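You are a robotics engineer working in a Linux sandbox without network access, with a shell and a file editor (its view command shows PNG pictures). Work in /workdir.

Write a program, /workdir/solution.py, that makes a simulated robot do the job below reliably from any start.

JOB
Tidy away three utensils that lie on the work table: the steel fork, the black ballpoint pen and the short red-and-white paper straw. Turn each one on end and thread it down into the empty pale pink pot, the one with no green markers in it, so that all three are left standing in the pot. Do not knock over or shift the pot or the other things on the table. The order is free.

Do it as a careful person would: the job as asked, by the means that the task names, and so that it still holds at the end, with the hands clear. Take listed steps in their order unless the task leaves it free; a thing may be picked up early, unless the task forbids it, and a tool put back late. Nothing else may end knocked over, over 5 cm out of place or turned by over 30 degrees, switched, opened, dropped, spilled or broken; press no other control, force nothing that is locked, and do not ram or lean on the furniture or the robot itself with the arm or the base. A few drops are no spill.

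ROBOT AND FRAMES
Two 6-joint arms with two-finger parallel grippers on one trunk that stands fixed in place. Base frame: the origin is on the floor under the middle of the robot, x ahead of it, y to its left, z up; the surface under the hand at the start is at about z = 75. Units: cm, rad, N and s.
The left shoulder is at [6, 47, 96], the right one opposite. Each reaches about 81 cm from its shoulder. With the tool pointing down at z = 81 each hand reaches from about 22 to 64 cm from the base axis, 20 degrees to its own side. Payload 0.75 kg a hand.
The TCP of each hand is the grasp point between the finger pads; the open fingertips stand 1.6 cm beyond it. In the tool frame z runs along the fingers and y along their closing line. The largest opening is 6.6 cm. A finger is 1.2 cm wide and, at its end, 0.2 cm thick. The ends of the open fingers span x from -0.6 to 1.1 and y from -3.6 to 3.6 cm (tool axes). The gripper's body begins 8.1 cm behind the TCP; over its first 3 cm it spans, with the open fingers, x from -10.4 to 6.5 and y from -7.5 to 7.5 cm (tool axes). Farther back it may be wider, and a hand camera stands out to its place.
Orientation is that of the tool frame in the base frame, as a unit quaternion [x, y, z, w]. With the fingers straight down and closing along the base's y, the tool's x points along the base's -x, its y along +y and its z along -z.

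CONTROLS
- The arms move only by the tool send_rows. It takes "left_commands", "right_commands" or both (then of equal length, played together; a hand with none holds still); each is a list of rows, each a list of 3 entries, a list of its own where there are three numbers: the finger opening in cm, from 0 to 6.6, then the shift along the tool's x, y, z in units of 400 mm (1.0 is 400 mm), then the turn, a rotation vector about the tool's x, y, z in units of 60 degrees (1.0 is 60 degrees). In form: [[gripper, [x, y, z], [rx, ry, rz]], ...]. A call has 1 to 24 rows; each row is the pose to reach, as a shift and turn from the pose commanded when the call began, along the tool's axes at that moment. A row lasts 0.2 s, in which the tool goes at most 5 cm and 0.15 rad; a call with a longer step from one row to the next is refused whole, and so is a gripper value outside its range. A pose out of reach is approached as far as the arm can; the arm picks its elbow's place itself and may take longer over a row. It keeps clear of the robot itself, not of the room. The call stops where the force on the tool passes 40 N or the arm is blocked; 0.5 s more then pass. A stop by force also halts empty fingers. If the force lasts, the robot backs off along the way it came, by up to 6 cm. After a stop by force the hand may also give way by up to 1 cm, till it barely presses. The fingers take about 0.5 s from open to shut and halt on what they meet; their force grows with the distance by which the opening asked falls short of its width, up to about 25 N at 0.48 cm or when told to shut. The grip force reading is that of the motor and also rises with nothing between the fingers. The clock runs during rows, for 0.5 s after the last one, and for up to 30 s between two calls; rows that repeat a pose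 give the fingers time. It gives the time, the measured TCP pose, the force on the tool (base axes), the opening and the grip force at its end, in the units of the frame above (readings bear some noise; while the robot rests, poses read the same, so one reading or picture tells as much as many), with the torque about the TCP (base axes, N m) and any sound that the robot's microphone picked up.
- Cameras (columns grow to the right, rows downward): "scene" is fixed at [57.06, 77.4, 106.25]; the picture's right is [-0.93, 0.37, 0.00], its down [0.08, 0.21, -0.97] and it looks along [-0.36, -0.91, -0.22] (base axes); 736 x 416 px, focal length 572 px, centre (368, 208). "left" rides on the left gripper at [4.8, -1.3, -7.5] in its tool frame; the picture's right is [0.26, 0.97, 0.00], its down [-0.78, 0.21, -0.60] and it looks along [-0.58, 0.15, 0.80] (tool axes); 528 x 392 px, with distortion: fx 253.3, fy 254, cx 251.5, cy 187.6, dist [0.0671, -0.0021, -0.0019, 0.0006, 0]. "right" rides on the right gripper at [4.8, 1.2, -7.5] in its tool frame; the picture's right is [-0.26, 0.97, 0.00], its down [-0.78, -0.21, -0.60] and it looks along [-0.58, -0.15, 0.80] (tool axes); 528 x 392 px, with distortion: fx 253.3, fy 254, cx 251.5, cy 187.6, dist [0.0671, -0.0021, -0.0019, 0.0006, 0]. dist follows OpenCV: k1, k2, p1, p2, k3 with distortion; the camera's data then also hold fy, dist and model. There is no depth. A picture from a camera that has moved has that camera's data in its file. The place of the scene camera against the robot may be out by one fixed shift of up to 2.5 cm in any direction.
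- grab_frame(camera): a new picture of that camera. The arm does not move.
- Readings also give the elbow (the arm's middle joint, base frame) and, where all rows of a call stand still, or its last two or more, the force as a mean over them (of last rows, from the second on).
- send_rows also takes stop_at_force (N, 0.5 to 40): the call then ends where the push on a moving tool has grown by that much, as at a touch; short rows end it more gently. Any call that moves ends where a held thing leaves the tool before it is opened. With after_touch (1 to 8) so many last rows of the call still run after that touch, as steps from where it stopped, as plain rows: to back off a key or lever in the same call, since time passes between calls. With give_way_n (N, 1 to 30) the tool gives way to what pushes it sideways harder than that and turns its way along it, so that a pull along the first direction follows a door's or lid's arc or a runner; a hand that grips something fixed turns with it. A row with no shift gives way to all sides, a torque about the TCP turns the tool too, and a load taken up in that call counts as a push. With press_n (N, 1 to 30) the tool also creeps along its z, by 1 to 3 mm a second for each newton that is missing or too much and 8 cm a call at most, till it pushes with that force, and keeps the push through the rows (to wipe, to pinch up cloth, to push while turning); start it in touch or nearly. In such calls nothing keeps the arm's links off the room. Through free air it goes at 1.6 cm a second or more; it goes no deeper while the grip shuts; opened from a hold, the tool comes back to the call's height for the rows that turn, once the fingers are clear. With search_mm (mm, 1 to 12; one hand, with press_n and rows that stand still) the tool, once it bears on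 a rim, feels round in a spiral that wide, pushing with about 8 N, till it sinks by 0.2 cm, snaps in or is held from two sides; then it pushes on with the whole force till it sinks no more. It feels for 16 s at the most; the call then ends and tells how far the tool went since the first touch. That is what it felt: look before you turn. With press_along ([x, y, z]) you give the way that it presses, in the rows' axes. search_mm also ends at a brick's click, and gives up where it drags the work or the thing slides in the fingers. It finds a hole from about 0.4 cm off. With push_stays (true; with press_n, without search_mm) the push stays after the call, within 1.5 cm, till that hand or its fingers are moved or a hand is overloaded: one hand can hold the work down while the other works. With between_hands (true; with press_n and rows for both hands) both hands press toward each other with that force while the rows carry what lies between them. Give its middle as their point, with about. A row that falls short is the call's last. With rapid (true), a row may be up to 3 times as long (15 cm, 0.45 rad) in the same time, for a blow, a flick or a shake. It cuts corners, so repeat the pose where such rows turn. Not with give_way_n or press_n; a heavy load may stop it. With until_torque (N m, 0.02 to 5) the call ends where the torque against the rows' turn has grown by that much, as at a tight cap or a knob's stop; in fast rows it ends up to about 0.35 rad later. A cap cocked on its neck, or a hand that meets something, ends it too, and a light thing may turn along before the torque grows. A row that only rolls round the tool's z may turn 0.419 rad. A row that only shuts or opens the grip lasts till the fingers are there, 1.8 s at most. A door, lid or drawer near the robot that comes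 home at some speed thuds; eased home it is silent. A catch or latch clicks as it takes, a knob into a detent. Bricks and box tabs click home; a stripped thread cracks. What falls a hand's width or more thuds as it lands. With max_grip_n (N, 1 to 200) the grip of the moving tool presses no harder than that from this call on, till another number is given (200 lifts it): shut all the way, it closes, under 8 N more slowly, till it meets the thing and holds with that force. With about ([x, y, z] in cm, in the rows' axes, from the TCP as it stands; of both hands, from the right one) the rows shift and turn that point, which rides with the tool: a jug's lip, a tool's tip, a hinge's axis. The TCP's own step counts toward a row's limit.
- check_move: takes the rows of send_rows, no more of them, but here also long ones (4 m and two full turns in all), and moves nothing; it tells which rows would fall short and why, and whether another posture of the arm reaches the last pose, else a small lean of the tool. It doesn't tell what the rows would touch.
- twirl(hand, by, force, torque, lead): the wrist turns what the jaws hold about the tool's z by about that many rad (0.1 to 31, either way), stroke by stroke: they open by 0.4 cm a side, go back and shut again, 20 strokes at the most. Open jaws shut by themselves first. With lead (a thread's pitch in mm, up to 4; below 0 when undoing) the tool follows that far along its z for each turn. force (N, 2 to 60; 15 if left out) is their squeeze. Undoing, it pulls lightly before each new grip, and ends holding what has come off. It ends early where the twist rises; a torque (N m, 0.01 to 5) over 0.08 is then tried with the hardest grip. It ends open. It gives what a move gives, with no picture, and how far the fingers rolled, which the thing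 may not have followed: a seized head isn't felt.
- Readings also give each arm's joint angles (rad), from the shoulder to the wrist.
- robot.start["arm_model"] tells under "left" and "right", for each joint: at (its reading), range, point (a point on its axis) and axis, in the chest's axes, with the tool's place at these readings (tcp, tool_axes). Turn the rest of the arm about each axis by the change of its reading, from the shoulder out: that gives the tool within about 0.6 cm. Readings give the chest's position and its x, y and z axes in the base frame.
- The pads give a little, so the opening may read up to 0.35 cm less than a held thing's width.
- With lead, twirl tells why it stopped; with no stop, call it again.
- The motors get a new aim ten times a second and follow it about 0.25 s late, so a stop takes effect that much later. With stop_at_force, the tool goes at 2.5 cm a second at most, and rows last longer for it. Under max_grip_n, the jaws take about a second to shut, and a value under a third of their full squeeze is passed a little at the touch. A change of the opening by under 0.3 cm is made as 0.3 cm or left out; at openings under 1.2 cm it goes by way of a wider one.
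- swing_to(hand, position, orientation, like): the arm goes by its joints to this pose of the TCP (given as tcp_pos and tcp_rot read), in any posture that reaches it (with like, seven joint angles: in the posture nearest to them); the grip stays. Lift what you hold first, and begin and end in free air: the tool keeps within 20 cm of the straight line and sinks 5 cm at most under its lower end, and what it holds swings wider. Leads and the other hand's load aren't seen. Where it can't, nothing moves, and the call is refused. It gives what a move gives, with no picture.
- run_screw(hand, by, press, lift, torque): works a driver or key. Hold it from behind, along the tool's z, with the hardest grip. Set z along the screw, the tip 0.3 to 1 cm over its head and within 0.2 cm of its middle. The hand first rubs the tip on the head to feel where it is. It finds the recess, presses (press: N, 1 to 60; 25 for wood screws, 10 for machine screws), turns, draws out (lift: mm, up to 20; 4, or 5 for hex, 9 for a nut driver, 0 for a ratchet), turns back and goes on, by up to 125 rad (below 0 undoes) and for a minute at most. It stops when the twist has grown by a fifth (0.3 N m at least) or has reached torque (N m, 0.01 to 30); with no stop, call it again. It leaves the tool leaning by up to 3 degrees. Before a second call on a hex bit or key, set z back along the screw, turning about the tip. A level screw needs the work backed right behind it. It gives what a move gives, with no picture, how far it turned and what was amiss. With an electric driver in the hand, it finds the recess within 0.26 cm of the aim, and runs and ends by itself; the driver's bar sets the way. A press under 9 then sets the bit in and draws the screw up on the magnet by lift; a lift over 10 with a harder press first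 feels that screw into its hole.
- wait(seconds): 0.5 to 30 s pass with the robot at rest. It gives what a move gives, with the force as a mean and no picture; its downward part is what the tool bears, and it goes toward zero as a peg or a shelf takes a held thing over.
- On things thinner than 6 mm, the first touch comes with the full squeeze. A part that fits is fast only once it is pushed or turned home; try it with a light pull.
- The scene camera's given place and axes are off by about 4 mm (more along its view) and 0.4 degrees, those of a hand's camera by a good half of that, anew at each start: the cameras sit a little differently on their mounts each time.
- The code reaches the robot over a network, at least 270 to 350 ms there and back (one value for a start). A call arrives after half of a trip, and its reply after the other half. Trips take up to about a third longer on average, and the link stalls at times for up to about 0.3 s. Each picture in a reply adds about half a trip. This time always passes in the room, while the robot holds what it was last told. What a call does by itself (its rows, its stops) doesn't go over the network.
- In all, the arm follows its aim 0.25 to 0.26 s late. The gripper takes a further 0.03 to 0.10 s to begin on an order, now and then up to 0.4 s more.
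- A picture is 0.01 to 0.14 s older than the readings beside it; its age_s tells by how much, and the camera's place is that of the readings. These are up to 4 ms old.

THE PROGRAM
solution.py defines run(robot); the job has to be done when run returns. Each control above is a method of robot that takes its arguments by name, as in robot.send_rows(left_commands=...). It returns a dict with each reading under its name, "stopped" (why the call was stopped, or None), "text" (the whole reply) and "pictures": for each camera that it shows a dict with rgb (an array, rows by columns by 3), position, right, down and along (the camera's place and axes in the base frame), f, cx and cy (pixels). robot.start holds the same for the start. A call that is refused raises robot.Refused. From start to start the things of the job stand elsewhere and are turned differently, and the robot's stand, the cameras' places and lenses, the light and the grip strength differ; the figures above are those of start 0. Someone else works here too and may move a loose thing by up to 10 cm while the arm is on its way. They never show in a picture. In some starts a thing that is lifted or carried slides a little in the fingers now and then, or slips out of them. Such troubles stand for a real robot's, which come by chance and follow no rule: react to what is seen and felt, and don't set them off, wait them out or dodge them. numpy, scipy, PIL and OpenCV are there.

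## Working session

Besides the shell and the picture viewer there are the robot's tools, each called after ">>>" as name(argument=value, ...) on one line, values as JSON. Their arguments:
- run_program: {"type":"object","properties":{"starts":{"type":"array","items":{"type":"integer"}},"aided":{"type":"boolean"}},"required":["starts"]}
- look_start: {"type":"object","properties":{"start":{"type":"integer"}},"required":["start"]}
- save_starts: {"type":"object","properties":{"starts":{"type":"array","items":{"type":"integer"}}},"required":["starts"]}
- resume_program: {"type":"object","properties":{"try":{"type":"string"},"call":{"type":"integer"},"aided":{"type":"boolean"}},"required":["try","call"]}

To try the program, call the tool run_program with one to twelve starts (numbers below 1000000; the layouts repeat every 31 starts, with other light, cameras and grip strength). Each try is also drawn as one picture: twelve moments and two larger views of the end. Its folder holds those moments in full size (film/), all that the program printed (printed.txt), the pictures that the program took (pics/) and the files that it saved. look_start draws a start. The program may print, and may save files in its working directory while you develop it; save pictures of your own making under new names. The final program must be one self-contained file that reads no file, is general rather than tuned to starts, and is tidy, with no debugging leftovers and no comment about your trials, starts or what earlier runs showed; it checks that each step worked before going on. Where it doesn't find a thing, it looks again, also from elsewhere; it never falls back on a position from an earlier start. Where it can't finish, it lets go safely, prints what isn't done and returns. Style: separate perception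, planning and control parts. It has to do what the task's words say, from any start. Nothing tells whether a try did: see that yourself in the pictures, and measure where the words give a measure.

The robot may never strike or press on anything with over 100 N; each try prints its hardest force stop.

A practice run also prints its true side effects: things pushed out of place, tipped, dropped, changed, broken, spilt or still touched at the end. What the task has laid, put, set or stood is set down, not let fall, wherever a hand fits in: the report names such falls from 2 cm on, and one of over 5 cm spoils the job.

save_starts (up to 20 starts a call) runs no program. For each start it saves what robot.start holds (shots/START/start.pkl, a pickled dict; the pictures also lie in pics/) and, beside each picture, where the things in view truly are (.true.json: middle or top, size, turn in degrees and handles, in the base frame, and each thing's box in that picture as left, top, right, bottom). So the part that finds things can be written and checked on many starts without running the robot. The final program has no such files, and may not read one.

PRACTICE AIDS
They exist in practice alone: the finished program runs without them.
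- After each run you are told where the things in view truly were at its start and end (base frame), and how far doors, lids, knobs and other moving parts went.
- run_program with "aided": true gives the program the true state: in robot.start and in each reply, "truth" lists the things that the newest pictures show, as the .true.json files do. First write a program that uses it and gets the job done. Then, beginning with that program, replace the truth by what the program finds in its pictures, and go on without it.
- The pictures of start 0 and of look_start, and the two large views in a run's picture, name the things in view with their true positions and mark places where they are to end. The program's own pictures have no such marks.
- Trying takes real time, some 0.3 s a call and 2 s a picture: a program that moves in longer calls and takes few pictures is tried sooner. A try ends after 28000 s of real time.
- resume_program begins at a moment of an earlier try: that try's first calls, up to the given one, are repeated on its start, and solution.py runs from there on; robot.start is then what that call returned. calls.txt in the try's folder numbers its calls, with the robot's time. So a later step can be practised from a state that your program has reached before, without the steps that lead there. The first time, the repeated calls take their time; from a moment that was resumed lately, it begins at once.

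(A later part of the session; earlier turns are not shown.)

```bash
cd /workdir; cat src/b_map.py
```

```text
# ============================================================================
# Perception: pictures, and the table map that calibrates arms and cameras
# ============================================================================

def finger_hulls(gap):
    """Convex pieces that cover the two fingers, in the tool frame."""
    blade = ([(x, y, 1.6) for x in (0.0, 0.85) for y in (0.0, 0.2)]
             + [(x, y, -4.2) for x in (-2.1, 2.0) for y in (0.55, 2.6)])
    bulge = [(1.1 + 1.35 * math.cos(a), y, -4.75 + 1.35 * math.sin(a))
             for a in np.radians([-60, -20, 20, 60, 100]) for y in (0.7, 3.0)]
    root = [(x, y, z) for x, z in ((2.3, -4.2), (-2.1, -4.2), (1.8, -7.0), (-2.7, -7.0))
            for y in (0.6, 2.8)]
    return [(np.array(piece) + [0, gap / 2, 0]) * [1, sign, 1]
            for piece in (blade, bulge, root) for sign in (1, -1)]


class Grid:
    """A level raster: column numbers grow with x, row numbers with y."""

    def __init__(self, low, high, cell):
        self.cell = cell
        self.origin = np.array(low[:2], float)
        self.size = tuple(max(1, int(round((high[k] - low[k]) / cell))) for k in (0, 1))

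    @classmethod
    def around(cls, centre, reach, cell):
        centre = np.asarray(centre[:2], float)
        return cls(centre - reach, centre + reach, cell)

    def places(self, cells):
        return self.origin + self.cell * np.asarray(cells, float)

    def cells(self, places):
        return (np.asarray(places, float)[..., :2] - self.origin) / self.cell

    def mesh(self):
        return np.meshgrid(*(np.float32(self.origin[k] + self.cell * np.arange(self.size[k]))
                             for k in (0, 1)))


class View:
    """One undistorted picture of a hand camera, with the camera's best known pose."""

    def __init__(self, picture, side, gap):
        self.side, self.gap = side, gap
        self.K = np.array([[picture["f"], 0, picture["cx"]],
                           [0, picture.get("fy", picture["f"]), picture["cy"]], [0, 0, 1]])
        raw = np.ascontiguousarray(picture["rgb"], np.uint8)
        dist = np.array(picture.get("dist", np.zeros(5)), float)
        self.rgb = cv2.undistort(raw, self.K, dist)
        self.frame = cv2.undistort(np.full(raw.shape[:2], 255, np.uint8), self.K, dist) == 255
        axes = np.array([picture["right"], picture["down"], picture["along"]], float).T
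        self.reported = Pose(np.array(picture["position"], float), Rotation.from_matrix(axes).as_matrix())
        self.camera = self.reported
        self.tool = None            # true pose of the tool
        self.q = None               # joint readings
        self.clear = None           # pixels that the fingers do not cover
        self.nudge = np.zeros(6)    # what the arm's calibration leaves unexplained

    def mask_fingers(self, mount, margin=7):
        covered = np.uint8(~self.frame)
        for hull in finger_hulls(self.gap):
            points = mount.local(hull)
            points[:, 2] = np.maximum(points[:, 2], 0.3)
            pixels = (points / points[:, 2:]) @ self.K.T
            cv2.fillConvexPoly(covered, cv2.convexHull(np.int32(pixels[:, :2])), 1)
        grown = cv2.dilate(covered, cv2.getStructuringElement(cv2.MORPH_ELLIPSE, (2 * margin + 1,) * 2))
        self.clear = np.uint8(grown == 0)

    def pixels(self, points):
        local = self.camera.local(points)
        depth = np.maximum(local[..., 2:], 1e-3)
        return (local / depth)[..., :2] @ self.K[:2, :2].T + self.K[:2, 2]

    def sees(self, points):
        """Which points fall on uncovered pixels."""
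        pixels = np.rint(np.clip(self.pixels(points), -1, 9999)).astype(int)
        rows, columns = self.clear.shape
        u, v = pixels[..., 0], pixels[..., 1]
        inside = (u >= 0) & (u < columns) & (v >= 0) & (v < rows)
        return inside & (self.clear[v.clip(0, rows - 1), u.clip(0, columns - 1)] > 0)

    def sample(self, image, points):
        """Values of an image of this view at a table of 3-D points."""
        pixels = np.float32(np.clip(self.pixels(points), -10, 9999))
        return cv2.remap(image, pixels[..., 0], pixels[..., 1], cv2.INTER_LINEAR,
                         borderMode=cv2.BORDER_REPLICATE)

    def homography(self, z=TABLE_Z, camera=None):
        """From (x, y) on a level plane to pixels."""
        camera = camera or self.camera
        return self.K @ np.c_[camera.R[0], camera.R[1], (z * UP - camera.p) @ camera.R]

    def rectify(self, image, grid, z=TABLE_Z, slant=1.6):
        """The image as seen from straight above on a level plane, and where that is valid."""
        to_plane = np.array([[grid.cell, 0, grid.origin[0]], [0, grid.cell, grid.origin[1]], [0, 0, 1]])
        warp = self.homography(z) @ to_plane
        eye, along = self.camera.p, self.camera.R[:, 2]
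        height = eye[2] - z
        shrink = grid.cell * self.K[0, 0] / max(height, 1.0)
        if shrink > 1.2:
            image = cv2.GaussianBlur(image, (0, 0), 0.4 * shrink)
        flat = cv2.warpPerspective(image, warp, grid.size, flags=cv2.INTER_LINEAR | cv2.WARP_INVERSE_MAP)
        valid = cv2.warpPerspective(self.clear, warp, grid.size,
                                    flags=cv2.INTER_NEAREST | cv2.WARP_INVERSE_MAP) > 0
        x, y = grid.mesh()
        x, y = x - eye[0], y - eye[1]
        valid &= (x * x + y * y < (slant * height) ** 2) & (x * along[0] + y * along[1] > height * along[2])
        return flat, valid


def transfer(homography, points):
    mapped = np.c_[points, np.ones(len(points))] @ homography.T
    return mapped[:, :2] / mapped[:, 2:]


def masked_blur(image, weight, sigma):
    total = cv2.GaussianBlur(weight, (0, 0), sigma) + 1e-4
    if image.ndim == 3:
        weight, total = weight[..., None], total[..., None]
    return cv2.GaussianBlur(image * weight, (0, 0), sigma) / total


def texture(view, grid):
    """Band-passed, contrast-normalised top view of the table, and where it is valid."""
    grey = np.log(np.float32(view.rgb).mean(axis=2) + 10)
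    flat, valid = view.rectify(grey, grid)
    weight = np.float32(valid & (grid.mesh()[0] > PLINTH_FRONT_X + 1))
    band = masked_blur(flat, weight, 0.8) - masked_blur(flat, weight, 4)
    return band / np.sqrt(masked_blur(band * band, weight, 4) + 1e-5) * weight, weight


def peak_offset(before, peak, after):
    return 0.5 * (before - after) / (before - 2 * peak + after - 1e-9)


def match_views(first, second, grid, search, most=90):
    """Pixel pairs at which two views show the same spot of the table, or None."""
    half, reach = 12, int(math.ceil(search / grid.cell))
    (a, a_ok), (b, b_ok) = texture(first, grid), texture(second, grid)
    window = (2 * half + 1,) * 2
    shared = cv2.blur(a_ok, window) * cv2.blur(b_ok, window) > 0.85
    step = max(7, int(math.sqrt(shared.sum() / most)))
    pad = half + reach
    a, b = np.pad(a, pad), np.pad(b, pad)
    pairs = []
    for row, column in np.argwhere(shared[::step, ::step]) * step:
        patch = a[row + reach:row + reach + window[0], column + reach:column + reach + window[0]]
        scores = cv2.matchTemplate(b[row:row + 2 * pad + 1, column:column + 2 * pad + 1],
                                   patch, cv2.TM_CCOEFF_NORMED)
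        _, best, _, (i, j) = cv2.minMaxLoc(scores)
        if best > 0.5 and 0 < min(i, j) and max(i, j) < 2 * reach:
            pairs.append((column, row, column + i - reach + peak_offset(*scores[j, i - 1:i + 2]),
                          row + j - reach + peak_offset(*scores[j - 1:j + 2, i])))
    if len(pairs) < 12:
        return None
    pairs = np.array(pairs, float)
    found, inliers = cv2.findHomography(pairs[:, :2], pairs[:, 2:], cv2.RANSAC, 1.0)
    if found is None or inliers.sum() < max(12, 0.35 * len(pairs)):
        return None
    pairs = pairs[inliers.ravel() > 0]
    return (transfer(first.homography(), grid.places(pairs[:, :2])),
            transfer(second.homography(), grid.places(pairs[:, 2:])))


class TableMap:
    """Ties the hand cameras' pictures together by the table's texture.

    The adjustment yields, for each arm, the offsets of its joint readings, the shift of
    its base and the seat of its camera, and with them the true pose of tool and camera.
    """

    ARM_PRIOR = np.r_[0.03, 0.01, 0.01, 0.06, 0.06, 0.07, [0.4] * 3, [0.18] * 3, [0.004] * 3]
    VIEW_PRIOR = np.r_[[0.06] * 3, [0.0025] * 3]
    AREA = Grid((PLINTH_FRONT_X, -80), (100, 80), 1.0)

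    def __init__(self, start, arms):
        self.arms = arms
        self.errors = {side: np.zeros(len(self.ARM_PRIOR)) for side in SIDES}
        self.mounts = {}
        for side in SIDES:
            model = start["arm_model"][side]
            tool = arms[side].pose(np.array(model["at"])[Kinematics.JOINTS])
            self.mounts[side] = tool.inverse().then(View(start["pictures"][side], side, OPEN).reported)
        self.views, self.links = [], {}

    def true_pose(self, side, readings, errors=None):
        errors = self.errors[side] if errors is None else errors
        return self.arms[side].pose(readings + errors[:6]).shifted(errors[6:9])

    def readings(self, side, pose):
        """Joint readings at which the tool truly has this pose."""
        errors = self.errors[side]
        return self.arms[side].joints(pose.shifted(-errors[6:9])) - errors[:6]

    def mount(self, side, errors=None):
        errors = self.errors[side] if errors is None else errors
        return Pose(self.mounts[side].p + errors[9:12], rot(errors[12:]) @ self.mounts[side].R)

    def _poses(self, view, errors, nudge):
        tool = self.true_pose(view.side, view.q, errors)
        tool = Pose(tool.p + nudge[:3], rot(nudge[3:]) @ tool.R)
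        return tool, tool.then(self.mount(view.side, errors))

    def _place(self, view):
        view.tool, view.camera = self._poses(view, self.errors[view.side], view.nudge)

    def view(self, picture, side, gap):
        """A view posed by the calibration as it stands."""
        view = View(picture, side, gap)
        view.q = self.arms[side].joints(view.reported.then(self.mounts[side].inverse()))
        view.mask_fingers(self.mount(side))
        self._place(view)
        return view

    def add(self, view, search=0.9):
        """Take a view into the map; tells whether it could be tied to earlier ones."""
        self.views.append(view)
        tied = self._link(len(self.views) - 1, search)
        if tied:
            self._adjust()
        return tied

    def rebuild(self):
        """Match all views anew, now that their poses are roughly right."""
        self.links = {}
        for index in range(1, len(self.views)):
            self._link(index, 0.9)
        self._adjust()

    def _link(self, index, search, partners=3):
        view = self.views[index]
        blank = np.zeros(view.clear.shape, np.uint8)
        seen = [other.rectify(blank, self.AREA)[1] for other in self.views[:index + 1]]
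        overlaps = [seen[index] & other for other in seen[:index]]
        tied = 0
        for other in np.argsort([-overlap.sum() for overlap in overlaps])[:partners + 2]:
            cells = np.argwhere(overlaps[other])[:, ::-1]
            if len(cells) < 50 or tied == partners:
                break
            grid = Grid(self.AREA.places(cells.min(axis=0)) - search,
                        self.AREA.places(cells.max(axis=0)) + search, 0.15 if search < 2 else 0.22)
            pairs = match_views(view, self.views[other], grid, search)
            if pairs is not None:
                self.links[index, other] = pairs
                tied += 1
        return tied > 0

    def _adjust(self, rounds=4):
        """Robust Gauss-Newton over both arms' errors and every view's nudge."""
        size = len(self.ARM_PRIOR)
        prior = np.r_[np.tile(self.ARM_PRIOR, 2), np.tile(self.VIEW_PRIOR, len(self.views))]
        for _ in range(rounds):
            state = np.concatenate([self.errors[side] for side in SIDES] + [v.nudge for v in self.views])
            normal, gradient = np.diag(prior ** -2.0), state / prior ** 2
            planes = [self._plane_slopes(view) for view in self.views]
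            columns = [np.r_[size * SIDES.index(view.side) + np.arange(size), 2 * size + 6 * k + np.arange(6)]
                       for k, view in enumerate(self.views)]
            for (i, j), (at_i, at_j) in self.links.items():
                for source, target, origin, goal in ((i, j, at_i, at_j), (j, i, at_j, at_i)):
                    misfit, slopes = self._transfer_misfit(planes[source], planes[target], origin, goal)
                    weight = 0.5 / (1 + misfit ** 2)
                    both = np.r_[columns[source], columns[target]]
                    np.add.at(normal, np.ix_(both, both), slopes.T @ (slopes * weight[:, None]))
                    np.add.at(gradient, both, slopes.T @ (misfit * weight))
            state = state - np.linalg.solve(normal, gradient)
            self.errors = {side: state[size * k:size * (k + 1)] for k, side in enumerate(SIDES)}
            for view, nudge in zip(self.views, state[2 * size:].reshape(-1, 6)):
                view.nudge = nudge
                self._place(view)

    def _plane_slopes(self, view, step=1e-5):
        """The view's table homography and its derivatives by the arm's errors and the nudge."""
        state = np.r_[self.errors[view.side], view.nudge]
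        plane = view.homography()
        moved = [view.homography(camera=self._poses(view, x[:-6], x[-6:])[1])
                 for x in state + step * np.eye(len(state))]
        return plane, (np.array(moved) - plane) / step

    @staticmethod
    def _transfer_misfit(source, target, origin, goal):
        inverse = np.linalg.inv(source[0])
        across = target[0] @ inverse
        changes = np.concatenate([-across @ source[1] @ inverse, target[1] @ inverse])
        points = np.c_[origin, np.ones(len(origin))]
        mapped = points @ across.T
        pixels = mapped[:, :2] / mapped[:, 2:]
        moved = np.einsum("kab,nb->nak", changes, points)
        slopes = (moved[:, :2] - pixels[..., None] * moved[:, 2:]) / mapped[:, 2:, None]
        return (pixels - goal).ravel(), slopes.reshape(-1, len(changes))
```

```bash
cd /workdir; cat src/e_control.py exp/dev.py exp/e4.py; cat sheet.py; cat tool_list.py
```

```text
# ============================================================================
# Control
# ============================================================================

class Blocked(Exception):
    """A move that should have been free was stopped."""


class Hand:
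    """Moves one arm to true poses, allowing for its reading errors and joint friction."""

    FRICTION = np.array([0.0025, 0.016, 0.006, 0.003, 0.004, 0.002])    # lag of a moving joint
    DROOP = np.array([0.0, -0.005, 0.0, 0.0, 0.0, 0.0])

    def __init__(self, robot, side, table):
        self.robot, self.side, self.table = robot, side, table
        self.arm = table.arms[side]
        self.opening = OPEN
        self.aim = None             # commanded pose, in the readings' terms
        self.lead = np.zeros(6)     # how far the command runs ahead of the path
        self._read(robot.start)

    def _read(self, reply):
        side = self.side
        self.q = np.array(reply[side + "_joint angles"])[Kinematics.JOINTS]
        self.gap = reply[side + "_finger_gap"]
        self.force = np.array(reply[side + "_contact_force"])
        self.read_pose = Pose(np.array(reply[side + "_tcp_pos"]),
                              Rotation.from_quat(reply[side + "_tcp_rot"]).as_matrix())

    @property
    def pose(self):
        return self.table.true_pose(self.side, self.q)

    def joints_for(self, pose):
        return self.table.readings(self.side, pose)

    def picture(self):
        picture = self.robot.grab_frame(camera=self.side)["pictures"][self.side]
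        view = self.table.view(picture, self.side, self.gap)
        self.q = view.q
        return view

    def synchronise(self):
        """Make the commanded pose known by swinging to the pose that is read. Needs free air."""
        self.aim = self.read_pose
        try:
            self._read(self.robot.swing_to(hand=self.side, position=self.aim.p.tolist(),
                                           orientation=Rotation.from_matrix(self.aim.R).as_quat().tolist(),
                                           like=np.insert(self.q, 2, 0.0).tolist()))
        except self.robot.Refused:
            pass

    def _send(self, poses, **options):
        """Play commanded poses as rows; returns why they were stopped, or None."""
        for first in range(0, len(poses), 24):
            batch = poses[first:first + 24]
            rows = [[self.opening, (self.aim.local(pose.p) / 40).tolist(),
                     (rotvec(self.aim.R.T @ pose.R) / rad(60)).tolist()] for pose in batch]
            reply = self.robot.send_rows(**{self.side + "_commands": rows}, **options)
            self._read(reply)
            self.aim = self.read_pose if reply["stopped"] else batch[-1]
            if reply["stopped"]:
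                return reply["stopped"]
        return None

    def _rows(self, path, step):
        """Commanded poses along a dense joint path, each joint led by its friction."""
        lag = self.arm.joints(self.aim) - self.q
        lead = np.clip(lag - self.DROOP, -self.FRICTION, self.FRICTION)
        poses, last = [], self.aim
        for k, (before, q) in enumerate(zip(path, path[1:]), 1):
            lead = np.clip(lead + 12 * (q - before), -self.FRICTION, self.FRICTION)
            pose = self.arm.pose(np.clip(q + lead + self.DROOP, self.arm.low, self.arm.high))
            distance, angle = last.apart(pose)
            share = max(distance / step, angle / (0.035 * step))
            if share >= 0.8 or k == len(path) - 1:
                count = max(1, math.ceil(max(distance / 4.8, angle / 0.145, share / 1.3)))
                poses += [last.toward(pose, (n + 1) / count) for n in range(count)]
                last = pose
        return poses

    def follow(self, stops, step=3.5, rest=1, **options):
        """Go through joint readings, straight in joint space between them."""
        path = [self.q]
        for stop in stops:
            count = max(1, math.ceil(np.abs(stop - path[-1]).max() / 0.004))
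            path += list(np.linspace(path[-1], stop, count + 1)[1:])
        poses = self._rows(path, step)
        stopped = self._send(poses + poses[-1:] * rest, **options)
        if stopped:
            raise Blocked(stopped)

    def line(self, goal, step=1.5, **options):
        """Go straight to a true pose."""
        begin = self.pose
        distance, angle = begin.apart(goal)
        count = max(1, math.ceil(max(distance / 1.0, angle / 0.05)))
        self.follow([self.joints_for(begin.toward(goal, (k + 1) / count)) for k in range(count)],
                    step, **options)

    def trim(self, goal, tolerance=0.15, tries=2):
        """Work off what is left of the way to a true pose."""
        for _ in range(tries):
            if self.pose.apart(goal)[0] < tolerance:
                break
            miss = self.joints_for(goal) - self.q
            command = self.arm.joints(self.aim)
            lag = command - self.q - self.DROOP
            slack = np.maximum(0, 0.8 * self.FRICTION - np.sign(miss) * lag) * (np.abs(miss) > 0.002)
            self.nudge(self.arm.pose(command + miss + np.sign(miss) * slack))

    def nudge(self, aim, rest=2, step=0.6, **options):
        """Move the commanded pose itself."""
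        distance, angle = self.aim.apart(aim)
        count = max(1, math.ceil(max(distance / step, angle / 0.1)))
        stopped = self._send([self.aim.toward(aim, (k + 1) / count) for k in range(count)] + [aim] * rest,
                             **options)
        if stopped:
            raise Blocked(stopped)

    def grip(self, opening, rows=3, **options):
        self.opening = float(opening)
        self._send([self.aim] * rows, **options)


# ---- development harness ----
import pickle, time
np.set_printoptions(suppress=True, linewidth=200, precision=2)
LOG=[]; NOTES=open('notes.txt','w')
def note(*a):
    print(*a,file=NOTES,flush=True)
class Spy:
    def __init__(s,robot): s.robot=robot; s.start=robot.start; s.Refused=robot.Refused; s.truth={}; s.n=0; s.see(robot.start); s.last=None
    def see(s,r):
        for t in r.get('truth') or []:
            if t['name'] in ('fork','ballpoint pen','paper straw','pen pot'): s.truth[t['name']]=t
    def __getattr__(s,name):
        def call(**kw):
            r=getattr(s.robot,name)(**kw); s.n+=1; s.see(r); s.last=r
            if name=='grab_frame':
                LOG.append(dict(n=s.n,cam=kw['camera'],pic=dict(r['pictures'][kw['camera']]),truth=dict(s.truth),gap=getattr(s,'gaps',{}).get(kw['camera'],6.6)))
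            elif 'left_finger_gap' in r: s.gaps={k:r[k+'_finger_gap'] for k in SIDES}
            if r.get('stopped'): note('call',s.n,name,'STOPPED',r['stopped'])
            return r
        return call
def brief(t): return (t['centre'],t.get('yaw'),t.get('tilt'),t.get('foot_top_z'))
def survey(hands,table):
    for h in hands.values(): h.synchronise()
    P=lambda h,x,y,z,f,l:Pose(np.array([x,y*(1 if h.side=='left' else -1),z],float),tool_axes(rad(f)*(1 if h.side=='left' else -1),rad(l)))
    for h in sorted(hands.values(),key=lambda h:-abs(h.pose.p[1])):
        h.follow([h.joints_for(P(h,28,50,106,0,0))])
    for h in hands.values():
        for x in [(32,42,104,0,-15),(32,22,104,0,-20),(32,3,103,0,-10),(44,8,101,-20,5),(46,22,100,-90,-10),(42,30,102,-170,-30),(44,24,100,80,-15)]:
            g=P(h,*x); q=h.joints_for(g)
            if h.arm.slack(q)<0: note('slack',x,h.arm.slack(q)); continue
            h.follow([q]); v=h.picture(); t=time.process_time(); ok=table.add(v,5.0)
            note(h.side,x,ok,'miss',h.pose.p-g.p,'t %.1f'%(time.process_time()-t),np.degrees(table.errors[h.side][:6]),table.errors[h.side][6:12])
        h.follow([h.joints_for(P(h,28,50,106,0,0))])
    t=time.process_time(); table.rebuild(); note('rebuild',time.process_time()-t,len(table.links))
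    for s in SIDES: note(s,np.degrees(table.errors[s][:6]),table.errors[s][6:12],np.degrees(table.errors[s][12:]))
    note(np.array([v.nudge for v in table.views]).std(0)*[1,1,1,57,57,57])
def run(robot):
    robot=Spy(robot)
    try: main(robot)
    finally: pickle.dump(LOG,open('log.pkl','wb'))
def main(robot):
    arms={s:Kinematics(robot.start,s) for s in SIDES}
    table=TableMap(robot.start,arms)
    hands={s:Hand(robot,s,table) for s in SIDES}
    survey(hands,table)
    for name,side,L,below,thick,surf in (('paper straw','left',10.2,8.8,0.7,75.2),('ballpoint pen','left',15.5,9.8,0.8,75.0),('fork','right',18.2,10.5,0.6,75.0)):
        h=hands[side]; t=robot.truth[name]; c=np.array(t['centre']); u=heading(rad(t['yaw']))
        if name!='fork' and u@(c-h.arm.shoulder)<0: u=-u
        g=c+u*(L/2-below); g[2]=surf
        a=rad(35); R=tool_axes(azimuth(u),a)
        G=Pose(g-R@FINGERTIP,R)
        h.opening=3.0
        h.follow([h.joints_for(G.shifted(-10*R[:,2]+6*UP))]); table.add(h.picture())
        pre=G.shifted(-3*R[:,2]+1*UP); h.line(pre); v=h.picture(); ok=table.add(v); note(name,'pre miss',h.pose.p-pre.p,ok,v.nudge[:3],'F',h.force)
        near=G.shifted(0.6*UP); h.line(near,step=0.8); h.picture(); note(' near miss',h.pose.p-near.p,'F',h.force)
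        for k in range(8):
            z0=h.pose.apply(FINGERTIP)[2]
            h.nudge(h.aim.shifted(-0.2*UP)); h.picture(); z=h.pose.apply(FINGERTIP)[2]
            note('  down',k,'tip z %.2f'%z,'aim-read %.2f'%(h.aim.p[2]-h.read_pose.p[2]),h.pose.p-G.p,'F',h.force)
            if k>1 and z0-z<0.05 and z<surf+0.4: break
        h.nudge(h.aim.shifted(0.6*UP)); h.picture(); note('  back tip z %.2f'%h.pose.apply(FINGERTIP)[2],'F',h.force)
        h.grip(0,rows=6,max_grip_n=8 if name=='paper straw' else 200); h.picture(); note(' closed gap',h.gap,robot.last.get(side+'_gripper_force'),'tip z %.2f'%h.pose.apply(FINGERTIP)[2],brief(robot.truth[name]))
        d=h.pose.R.T@u; tip=h.pose.local(c+u*L/2)
        h.line(h.pose.shifted(-5*R[:,2]+5*UP)); h.picture(); robot.grab_frame(camera='scene'); note(' lifted gap',h.gap,brief(robot.truth[name]),'pred',h.pose.apply(tip-d*L/2),np.degrees(np.arcsin((h.pose.R@d)[2])))
        pot=np.array(robot.truth['pen pot']['centre']); pot[2]=0
        hh=azimuth(pot-h.arm.shoulder)+(0 if side=='left' else 0)
        best=None
        for off in range(-90,91,10):
            Ri=tool_axes(rad(-90 if side=='left' else 90)+rad(off)+math.pi,-rad(35)); hv=-heading(rad(-90 if side=='left' else 90)+rad(off)+math.pi)
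            H=Pose(pot+(POT_RIM_Z+2)*UP-Ri@tip,Ri); F=Pose(pot-1.5*hv+(POT_FLOOR_Z+0.3)*UP-Ri@tip,Ri)
            s=min(h.arm.slack(h.joints_for(H)),h.arm.slack(h.joints_for(F)))
            if s>0.05 and (best is None or abs(off)<best[0]): best=(abs(off),H,F,hv,off)
        _,H,F,hv,off=best; note(' insert off',off)
        up=h.pose.shifted(10*UP-3*heading(azimuth(h.pose.p-h.arm.shoulder)))
        h.follow([h.joints_for(up),h.joints_for(H.shifted(5*UP-4*hv))],step=2.5); table.add(h.picture())
        h.line(H); h.picture(); h.trim(H); h.picture(); robot.grab_frame(camera='scene')
        note(' hover gap',h.gap,'miss',h.pose.p-H.p,brief(robot.truth[name]),'pred',h.pose.apply(tip-d*L/2),np.degrees(np.arcsin((h.pose.R@d)[2])))
        h.line(F,step=1.0); h.picture(); robot.grab_frame(camera='scene')
        note(' in gap',h.gap,'miss',h.pose.p-F.p,brief(robot.truth[name]),'pred',h.pose.apply(tip-d*L/2),brief(robot.truth['pen pot']))
        h.grip(2.5,rows=5); h.picture(); note(' released',brief(robot.truth[name]))
        h.line(h.pose.shifted(-7*F.R[:,2]+3*UP)); h.grip(6.6); h.picture(); robot.grab_frame(camera='scene'); note(' away',brief(robot.truth[name]),brief(robot.truth['pen pot']))
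        h.line(h.pose.shifted(8*UP-2*hv)); h.picture()
        if name!='paper straw': h.follow([h.joints_for(Pose(np.array([28,50 if side=='left' else -50,106.]),tool_axes(0,0)))])
import sys,pickle,cv2,numpy as np
run=sys.argv[1]; log=pickle.load(open(run+'/log.pkl','rb'))
if len(sys.argv)<3: print([(i,e['n'],e['cam'][0]) for i,e in enumerate(log)]); sys.exit()
idx=[int(a) for a in sys.argv[2].split(',')]; cols=int(sys.argv[3]) if len(sys.argv)>3 else 4; sc=float(sys.argv[4]) if len(sys.argv)>4 else 0.7
ims=[]
for i in idx:
    im=log[i]['pic']['rgb'][...,::-1].copy()
    if log[i]['cam']=='scene': im=im[12:404,104:632].copy()
    cv2.putText(im,'%d %s'%(i,log[i]['cam'][0]),(5,385),0,0.8,(0,255,0),2); ims.append(im)
while len(ims)%cols: ims.append(np.zeros_like(ims[0]))
cv2.imwrite('v/a.png',cv2.resize(np.vstack([np.hstack(ims[k:k+cols]) for k in range(0,len(ims),cols)]),None,fx=sc,fy=sc,interpolation=cv2.INTER_AREA))
import json,pickle,glob,numpy as np
for s in range(31):
    try: st=pickle.load(open(f'shots/{s}/start.pkl','rb'))
    except: continue
    th={}
    for c in ['scene','left','right']:
        for t in json.load(open(f'shots/{s}/pics/000_{c}.true.json'))['things']:
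            th.setdefault((t['name'],str(t.get('centre'))),t)
    print('---',s,st['left_tcp_pos'],st['right_tcp_pos'],st['chest position'],st['pictures']['scene']['position'],st['pictures']['scene']['along'],st['pictures']['scene']['f'])
    for (n,_),t in th.items():
        if n in('fork','ballpoint pen','paper straw','pen pot'): print('   ',n,t.get('centre'),t.get('size'),t.get('yaw'),t.get('tilt'),t.get('foot_top_z'))
    print('    others:',[n for (n,_) in th if n not in('fork','ballpoint pen','paper straw','pen pot','pot')])
```

View /workdir/start0/pics/000_scene.png

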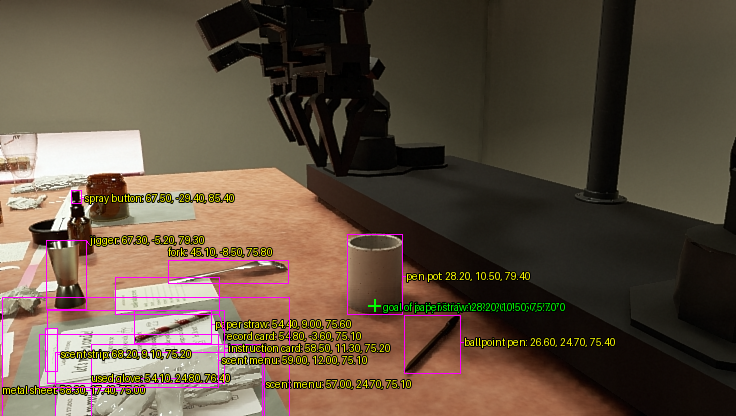

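```bash
cd /workdir; python sheet.py runs/006_start12; python sheet.py runs/006_start12 0,1,2,3,4,5,6,7,8,9,10,11,12,13 4 0.7; python tool_list.py | grep -v others | awk '/^---/{printf "\n%s L%s%s%s R%s%s%s ", $2,$3,$4,$5,$6,$7,$8; next} {printf "|%s", $0}' | sed 's/    / /g; s/ballpoint //g; s/paper //g; s/None//g' | cut -c1-330
```

```text
[(0, 6, 'l'), (1, 8, 'l'), (2, 10, 'l'), (3, 12, 'l'), (4, 14, 'l'), (5, 16, 'l'), (6, 19, 'l'), (7, 22, 'r'), (8, 24, 'r'), (9, 26, 'r'), (10, 28, 'r'), (11, 30, 'r'), (12, 32, 'r'), (13, 35, 'r'), (14, 38, 'l'), (15, 40, 'l'), (16, 42, 'l'), (17, 44, 'l'), (18, 46, 'l'), (19, 48, 'l'), (20, 50, 'l'), (21, 52, 'l'), (22, 54, 'l'), (23, 55, 's'), (24, 58, 'l'), (25, 60, 'l'), (26, 63, 'l'), (27, 64, 's'), (28, 66, 'l'), (29, 67, 's'), (30, 69, 'l'), (31, 72, 'l'), (32, 73, 's'), (33, 75, 'l'), (34, 78, 'l'), (35, 80, 'l'), (36, 82, 'l'), (37, 84, 'l'), (38, 86, 'l'), (39, 88, 'l'), (40, 90, 'l'), (41, 92, 'l'), (42, 94, 'l'), (43, 95, 's'), (44, 99, 'l'), (45, 101, 'l'), (46, 104, 'l'), (47, 105, 's'), (48, 107, 'l'), (49, 108, 's'), (50, 110, 'l'), (51, 113, 'l'), (52, 114, 's'), (53, 116, 'l'), (54, 119, 'r'), (55, 121, 'r'), (56, 123, 'r'), (57, 125, 'r'), (58, 127, 'r'), (59, 129, 'r'), (60, 131, 'r'), (61, 133, 'r'), (62, 135, 'r'), (63, 137, 'r'), (64, 139, 'r'), (65, 141, 'r'), (66, 143, 'r'), (67, 145, 'r'), (68, 146, 's'), (69, 149, 'r'), (70, 151, 'r'), (71, 154, 'r'), (72, 155, 's'), (73, 157, 'r'), (74, 158, 's'), (75, 160, 'r'), (76, 163, 'r'), (77, 164, 's'), (78, 166, 'r')]

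0 L[39.77,26.9,98.34] R[34.82,-6.28,96.88] | fork [45.1, -8.5, 75.8] [18.2, 2.6, 1.5] 0.0 0 [75.0, 76.5]| pen [26.6, 24.7, 75.4] [15.5, 0.8, 0.9] 39.0 0 [75.0, 75.9]| straw [54.4, 9.0, 75.6] [10.2, 0.7, 0.7] 28.0 0 [75.2, 75.9]| pen pot [28.2, 10.5, 79.4] [7.5, 7.5, 8.8] 129.0 0 [75.0, 83.8]
1 L[40.52,30.82,102.58] R[28.91,-2.16,106.37] | fork [45.1, -3.5, 75.8] [18.2, 2.6, 1.5] 0.0 0 [75.0, 76.5]| pen [30.9, 38.4, 75.4] [15.5, 0.8, 0.9] -63.0 0 [75.0, 75.9]| straw [58.0, 12.3, 75.6] [10.2, 0.7, 0.7] 174.0 0 [75.2, 75.9]| pen pot [34.0, 10.4, 79.4] [7.5, 7.5, 8.8] 180.0 0 [75.0, 83.8]
2 L[37.45,42.87,100.44] R[35.32,-1.83,99.25] | fork [45.1, -8.5, 75.8] [18.2, 2.6, 1.5] 0.0 0 [75.0, 76.5]| pen [34.1, 39.7, 75.4] [15.5, 0.8, 0.9] -61.0 0 [75.0, 75.9]| straw [57.0, 15.8, 75.6] [10.2, 0.7, 0.7] 16.0 0 [75.2, 76.0]| pen pot [27.0, 16.5, 79.4] [7.5, 7.5, 8.8] 3.0 0 [75.0, 83.8]
3 L[34.99,36.65,103.58] R[28.88,-2.54,104.95] | fork [45.1, -3.5, 75.8] [18.2, 2.6, 1.5] 0.0 0 [75.0, 76.5]| pen [30.1, 43.4, 75.4] [15.5, 0.8, 0.9] 7.0 0 [75.0, 75.9]| straw [54.0, 15.9, 75.6] [10.2, 0.7, 0.7] -150.0 0 [75.2, 76.0]| pen pot [37.9, 4.2, 79.4] [7.5, 7.5, 8.8] 90.0 0 [75.0, 83.8]
4 L[43.8,38.87,98.27] R[34.72,-6.78,99.85] | fork [45.1, -8.5, 75.8] [18.2, 2.6, 1.5] 0.0 0 [75.0, 76.5]| pen [35.6, 34.3, 75.4] [15.5, 0.8, 0.9] 178.0 0 [75.0, 75.9]| straw [60.4, 12.4, 75.6] [10.2, 0.7, 0.7] 64.0 0 [75.2, 76.0]| pen pot [28.4, 0.6, 79.4] [7.5, 7.5, 8.8] 109.0 0 [75.0, 83.8]
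5 L[32.89,38.79,105.22] R[28.91,-0.83,94.11] | fork [45.1, -3.5, 75.8] [18.2, 2.6, 1.5] 0.0 0 [75.0, 76.5]| pen [35.0, 41.1, 75.4] [15.5, 0.8, 0.9] 9.0 0 [75.0, 75.9]| straw [55.9, 16.1, 75.6] [10.2, 0.7, 0.7] -165.0 0 [75.2, 75.9]| pen pot [37.9, 14.2, 79.4] [7.5, 7.5, 8.8] 69.0 0 [75.0, 83.8]
6 L[32.94,12.82,100.14] R[35.8,-21.67,104.15] | fork [45.1, -18.5, 75.8] [18.2, 2.6, 1.5] 0.0 0 [75.0, 76.5]| pen [26.8, 10.2, 75.4] [15.5, 0.8, 0.9] 145.0 0 [75.0, 75.9]| straw [53.1, -0.9, 75.6] [10.2, 0.7, 0.7] -46.0 0 [75.2, 76.0]| pen pot [24.7, -3.8, 79.4] [7.5, 7.5, 8.8] -131.0 0 [75.0, 83.8]
7 L[37.39,30.7,104.99] R[35.17,-3.8,98.35] | fork [45.1, -3.5, 75.8] [18.2, 2.6, 1.5] 0.0 0 [75.0, 76.5]| pen [22.7, 29.8, 75.4] [15.5, 0.8, 0.9] -125.0 0 [75.0, 75.9]| straw [63.3, 14.9, 75.6] [10.2, 0.7, 0.7] 124.0 0 [75.2, 76.0]| pen pot [35.6, 18.8, 79.4] [7.5, 7.5, 8.8] -18.0 0 [75.0, 83.8]
8 L[37.69,18.09,100.31] R[33.66,-10.83,99.95] | fork [45.1, -13.5, 75.8] [18.2, 2.6, 1.5] 0.0 0 [75.0, 76.5]| pen [37.0, 16.1, 75.4] [15.5, 0.8, 0.9] 41.0 0 [75.0, 75.9]| straw [58.7, 4.9, 75.6] [10.2, 0.7, 0.7] 48.0 0 [75.2, 76.0]| pen pot [24.3, 2.6, 79.4] [7.5, 7.5, 8.8] 100.0 0 [75.0, 83.8]
9 L[36.95,19.64,99.46] R[33.63,-11.03,101.57] | fork [45.1, -8.5, 75.8] [18.2, 2.6, 1.5] 0.0 0 [75.0, 76.5]| pen [38.1, 20.0, 75.4] [15.5, 0.8, 0.9] -154.0 0 [75.0, 75.9]| straw [62.3, 12.1, 75.6] [10.2, 0.7, 0.7] -46.0 0 [75.2, 76.0]| pen pot [28.7, 3.3, 79.4] [7.5, 7.5, 8.8] 96.0 0 [75.0, 83.8]
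10 L[28.77,-2.68,93.99] R[30.19,-35.75,104.31] | fork [25.9, -37.9, 75.8] [18.2, 2.6, 1.5] -45.0 0 [75.0, 76.5]| pen [39.2, 5.1, 75.4] [15.5, 0.8, 0.9] 17.0 0 [75.0, 75.9]| straw [50.9, -35.2, 75.6] [10.2, 0.7, 0.7] -107.0 0 [75.2, 76.0]| pen pot [22.8, -23.3, 79.4] [7.5, 7.5, 8.8] -6.0 0 [75.0, 83.8]
11 L[40.1,27.15,102.5] R[35.33,-1.48,97.32] | fork [50.1, -3.5, 75.8] [18.2, 2.6, 1.5] 0.0 0 [75.0, 76.5]| pen [38.5, 26.3, 75.4] [15.5, 0.8, 0.9] 160.0 0 [75.0, 75.9]| straw [58.8, 17.7, 75.6] [10.2, 0.7, 0.7] -84.0 0 [75.2, 76.0]| pen pot [34.4, 9.5, 79.4] [7.5, 7.5, 8.8] 172.0 0 [75.0, 83.8]
12 L[41.22,29.64,101.04] R[34.15,-9.16,98.29] | fork [45.1, -13.5, 75.8] [18.2, 2.6, 1.5] 0.0 0 [75.0, 76.5]| pen [36.1, 24.3, 75.4] [15.5, 0.8, 0.9] 72.0 0 [75.0, 75.9]| straw [59.5, 6.4, 75.6] [10.2, 0.7, 0.7] -35.0 0 [75.2, 76.0]| pen pot [32.2, 5.8, 79.4] [7.5, 7.5, 8.8] -48.0 0 [75.0, 83.8]
13 L[39.51,39.79,99.84] R[35.14,-4.35,100.38] | fork [45.1, -3.5, 75.8] [18.2, 2.6, 1.5] 0.0 0 [75.0, 76.5]| pen [39.0, 36.0, 75.4] [15.5, 0.8, 0.9] -69.0 0 [75.0, 75.9]| straw [56.3, 15.0, 75.6] [10.2, 0.7, 0.7] -176.0 0 [75.2, 75.9]| pen pot [27.7, 6.7, 79.4] [7.5, 7.5, 8.8] 100.0 0 [75.0, 83.8]
14 L[35.63,36.54,100.46] R[34.88,-6.01,97.4] | fork [50.1, -3.5, 75.8] [18.2, 2.6, 1.5] 0.0 0 [75.0, 76.5]| pen [39.2, 30.3, 75.4] [15.5, 0.8, 0.9] 55.0 0 [75.0, 75.9]| straw [64.6, 17.4, 75.6] [10.2, 0.7, 0.7] 125.0 0 [75.2, 76.0]| pen pot [27.3, 12.4, 79.4] [7.5, 7.5, 8.8] -4.0 0 [75.0, 83.8]
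15 L[38.03,34.28,106.59] R[28.98,-1.4,100.67] | fork [45.1, -3.5, 75.8] [18.2, 2.6, 1.5] 0.0 0 [75.0, 76.5]| pen [35.3, 33.9, 75.4] [15.5, 0.8, 0.9] -128.0 0 [75.0, 75.9]| straw [58.9, 17.6, 75.6] [10.2, 0.7, 0.7] -137.0 0 [75.2, 76.0]| pen pot [34.4, 18.9, 79.4] [7.5, 7.5, 8.8] 14.0 0 [75.0, 83.8]
16 L[37.4,29.57,102.91] R[34.67,-7.17,97.14] | fork [50.1, -8.5, 75.8] [18.2, 2.6, 1.5] 0.0 0 [75.0, 76.5]| pen [34.3, 32.1, 75.4] [15.5, 0.8, 0.9] -65.0 0 [75.0, 75.9]| straw [65.0, 11.4, 75.6] [10.2, 0.7, 0.7] -22.0 0 [75.2, 76.0]| pen pot [42.5, 2.7, 79.4] [7.5, 7.5, 8.8] -28.0 0 [75.0, 83.8]
17 L[28.84,-2.3,96.98] R[32.03,-44.94,107.04] | fork [25.9, -37.9, 75.8] [18.2, 2.6, 1.5] -45.0 0 [75.0, 76.5]| pen [33.9, -3.5, 75.4] [15.5, 0.8, 0.9] -107.0 0 [75.0, 75.9]| straw [44.4, -33.8, 75.6] [10.2, 0.7, 0.7] -32.0 0 [75.2, 75.9]| pen pot [35.5, -20.9, 79.4] [7.5, 7.5, 8.8] -166.0 0 [75.0, 83.8]
18 L[32.16,14.77,103.16] R[43.14,-74.62,93.47] | fork [45.1, -13.5, 75.8] [18.2, 2.6, 1.5] 0.0 0 [75.0, 76.5]| pen [37.6, 16.5, 75.4] [15.5, 0.8, 0.9] -89.0 0 [75.0, 75.9]| straw [59.2, 4.2, 75.6] [10.2, 0.7, 0.7] -45.0 0 [75.2, 76.0]| pen pot [30.6, 11.5, 79.4] [7.5, 7.5, 8.8] 89.0 0 [75.0, 83.8]
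19 L[38.91,34.83,98.09] R[35.16,-4.28,101.2] | fork [45.1, -8.5, 75.8] [18.2, 2.6, 1.5] 0.0 0 [75.0, 76.5]| pen [27.6, 26.3, 75.4] [15.5, 0.8, 0.9] 144.0 0 [75.0, 75.9]| straw [58.7, 12.1, 75.6] [10.2, 0.7, 0.7] 177.0 0 [75.2, 75.9]| pen pot [26.1, 7.6, 79.4] [7.5, 7.5, 8.8] 51.0 0 [75.0, 83.8]
20 L[45.59,33.09,98.95] R[38.24,-63.56,100.71] | fork [50.1, -3.5, 75.8] [18.2, 2.6, 1.5] 0.0 0 [75.0, 76.5]| pen [27.8, 27.7, 75.4] [15.5, 0.8, 0.9] 172.0 0 [75.0, 75.9]| straw [59.9, 14.6, 75.6] [10.2, 0.7, 0.7] 170.0 0 [75.2, 75.9]| pen pot [44.6, 11.9, 79.4] [7.5, 7.5, 8.8] -7.0 0 [75.0, 83.8]
21 L[35.97,21.39,104.02] R[34.65,-7.27,101.15] | fork [45.1, -8.5, 75.8] [18.2, 2.6, 1.5] 0.0 0 [75.0, 76.5]| pen [32.8, 21.5, 75.4] [15.5, 0.8, 0.9] 20.0 0 [75.0, 75.9]| straw [62.3, 14.3, 75.6] [10.2, 0.7, 0.7] -159.0 0 [75.2, 76.0]| pen pot [27.5, 6.8, 79.4] [7.5, 7.5, 8.8] -180.0 0 [75.0, 83.8]
22 L[37.26,31.03,104.39] R[35.17,-3.85,97.03] | fork [45.1, -8.5, 75.8] [18.2, 2.6, 1.5] 0.0 0 [75.0, 76.5]| pen [27.3, 30.7, 75.4] [15.5, 0.8, 0.9] -10.0 0 [75.0, 75.9]| straw [62.5, 12.1, 75.6] [10.2, 0.7, 0.7] 133.0 0 [75.2, 76.0]| pen pot [37.4, 11.2, 79.4] [7.5, 7.5, 8.8] -112.0 0 [75.0, 83.8]
23 L[40.63,28.88,101.2] R[34.46,-8.18,102.56] | fork [45.1, -8.5, 75.8] [18.2, 2.6, 1.5] 0.0 0 [75.0, 76.5]| pen [28.9, 22.4, 75.4] [15.5, 0.8, 0.9] 110.0 0 [75.0, 75.9]| straw [61.2, 15.0, 75.6] [10.2, 0.7, 0.7] 168.0 0 [75.2, 76.0]| pen pot [27.6, 2.0, 79.4] [7.5, 7.5, 8.8] 122.0 0 [75.0, 83.8]
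24 L[32.85,13.3,103.09] R[27.95,-7.67,105.37] | fork [45.1, -13.5, 75.8] [18.2, 2.6, 1.5] 0.0 0 [75.0, 76.5]| pen [34.2, 20.0, 75.4] [15.5, 0.8, 0.9] 96.0 0 [75.0, 75.9]| straw [61.9, 7.6, 75.6] [10.2, 0.7, 0.7] 126.0 0 [75.2, 76.0]| pen pot [28.3, -4.7, 79.4] [7.5, 7.5, 8.8] -61.0 0 [75.0, 83.8]
25 L[35.41,22.3,104.92] R[33.96,-9.82,102.86] | fork [45.1, -13.5, 75.8] [18.2, 2.6, 1.5] 0.0 0 [75.0, 76.5]| pen [28.4, 26.9, 75.4] [15.5, 0.8, 0.9] 9.0 0 [75.0, 75.9]| straw [57.6, 5.1, 75.6] [10.2, 0.7, 0.7] -134.0 0 [75.2, 76.0]| pen pot [33.4, -2.3, 79.4] [7.5, 7.5, 8.8] 28.0 0 [75.0, 83.8]
26 L[36.58,32.18,107.28] R[38.31,-62.98,92.8] | fork [45.1, -8.5, 75.8] [18.2, 2.6, 1.5] 0.0 0 [75.0, 76.5]| pen [37.8, 28.1, 75.4] [15.5, 0.8, 0.9] -171.0 0 [75.0, 75.9]| straw [58.6, 13.4, 75.6] [10.2, 0.7, 0.7] 17.0 0 [75.2, 76.0]| pen pot [22.7, 15.2, 79.4] [7.5, 7.5, 8.8] -75.0 0 [75.0, 83.8]
27 L[40.25,42.28,104.7] R[35.3,-1.56,96.31] | fork [45.1, -8.5, 75.8] [18.2, 2.6, 1.5] 0.0 0 [75.0, 76.5]| pen [34.1, 33.6, 75.4] [15.5, 0.8, 0.9] 94.0 0 [75.0, 75.9]| straw [53.5, 12.3, 75.6] [10.2, 0.7, 0.7] 87.0 0 [75.2, 76.0]| pen pot [34.6, 15.4, 79.4] [7.5, 7.5, 8.8] -155.0 0 [75.0, 83.8]
28 L[36.48,42.17,104.72] R[28.84,-2.49,101.18] | fork [45.1, -8.5, 75.8] [18.2, 2.6, 1.5] 0.0 0 [75.0, 76.5]| pen [32.4, 39.4, 75.4] [15.5, 0.8, 0.9] 129.0 0 [75.0, 75.9]| straw [53.9, 10.4, 75.6] [10.2, 0.7, 0.7] 73.0 0 [75.2, 76.0]| pen pot [26.9, 17.9, 79.4] [7.5, 7.5, 8.8] 56.0 0 [75.0, 83.8]
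29 L[45.98,36.4,103.58] R[28.71,-3.94,106.52] | fork [45.1, -8.5, 75.8] [18.2, 2.6, 1.5] 0.0 0 [75.0, 76.5]| pen [32.7, 26.4, 75.4] [15.5, 0.8, 0.9] -158.0 0 [75.0, 75.9]| straw [58.1, 15.5, 75.6] [10.2, 0.7, 0.7] 175.0 0 [75.2, 76.0]| pen pot [38.5, 4.8, 79.4] [7.5, 7.5, 8.8] 178.0 0 [75.0, 83.8]
30 L[35.18,4.42,102.68] R[40.35,-33.24,102.19] | fork [33.0, -30.8, 75.8] [18.2, 2.6, 1.5] -45.0 0 [75.0, 76.5]| pen [47.6, 8.9, 75.4] [15.5, 0.8, 0.9] 178.0 0 [75.0, 75.9]| straw [57.1, -29.1, 75.6] [10.2, 0.7, 0.7] -137.0 0 [75.2, 76.0]| pen pot [37.3, -3.3, 79.4] [7.5, 7.5, 8.8] -19.0 0 [75.0, 83.8]
```

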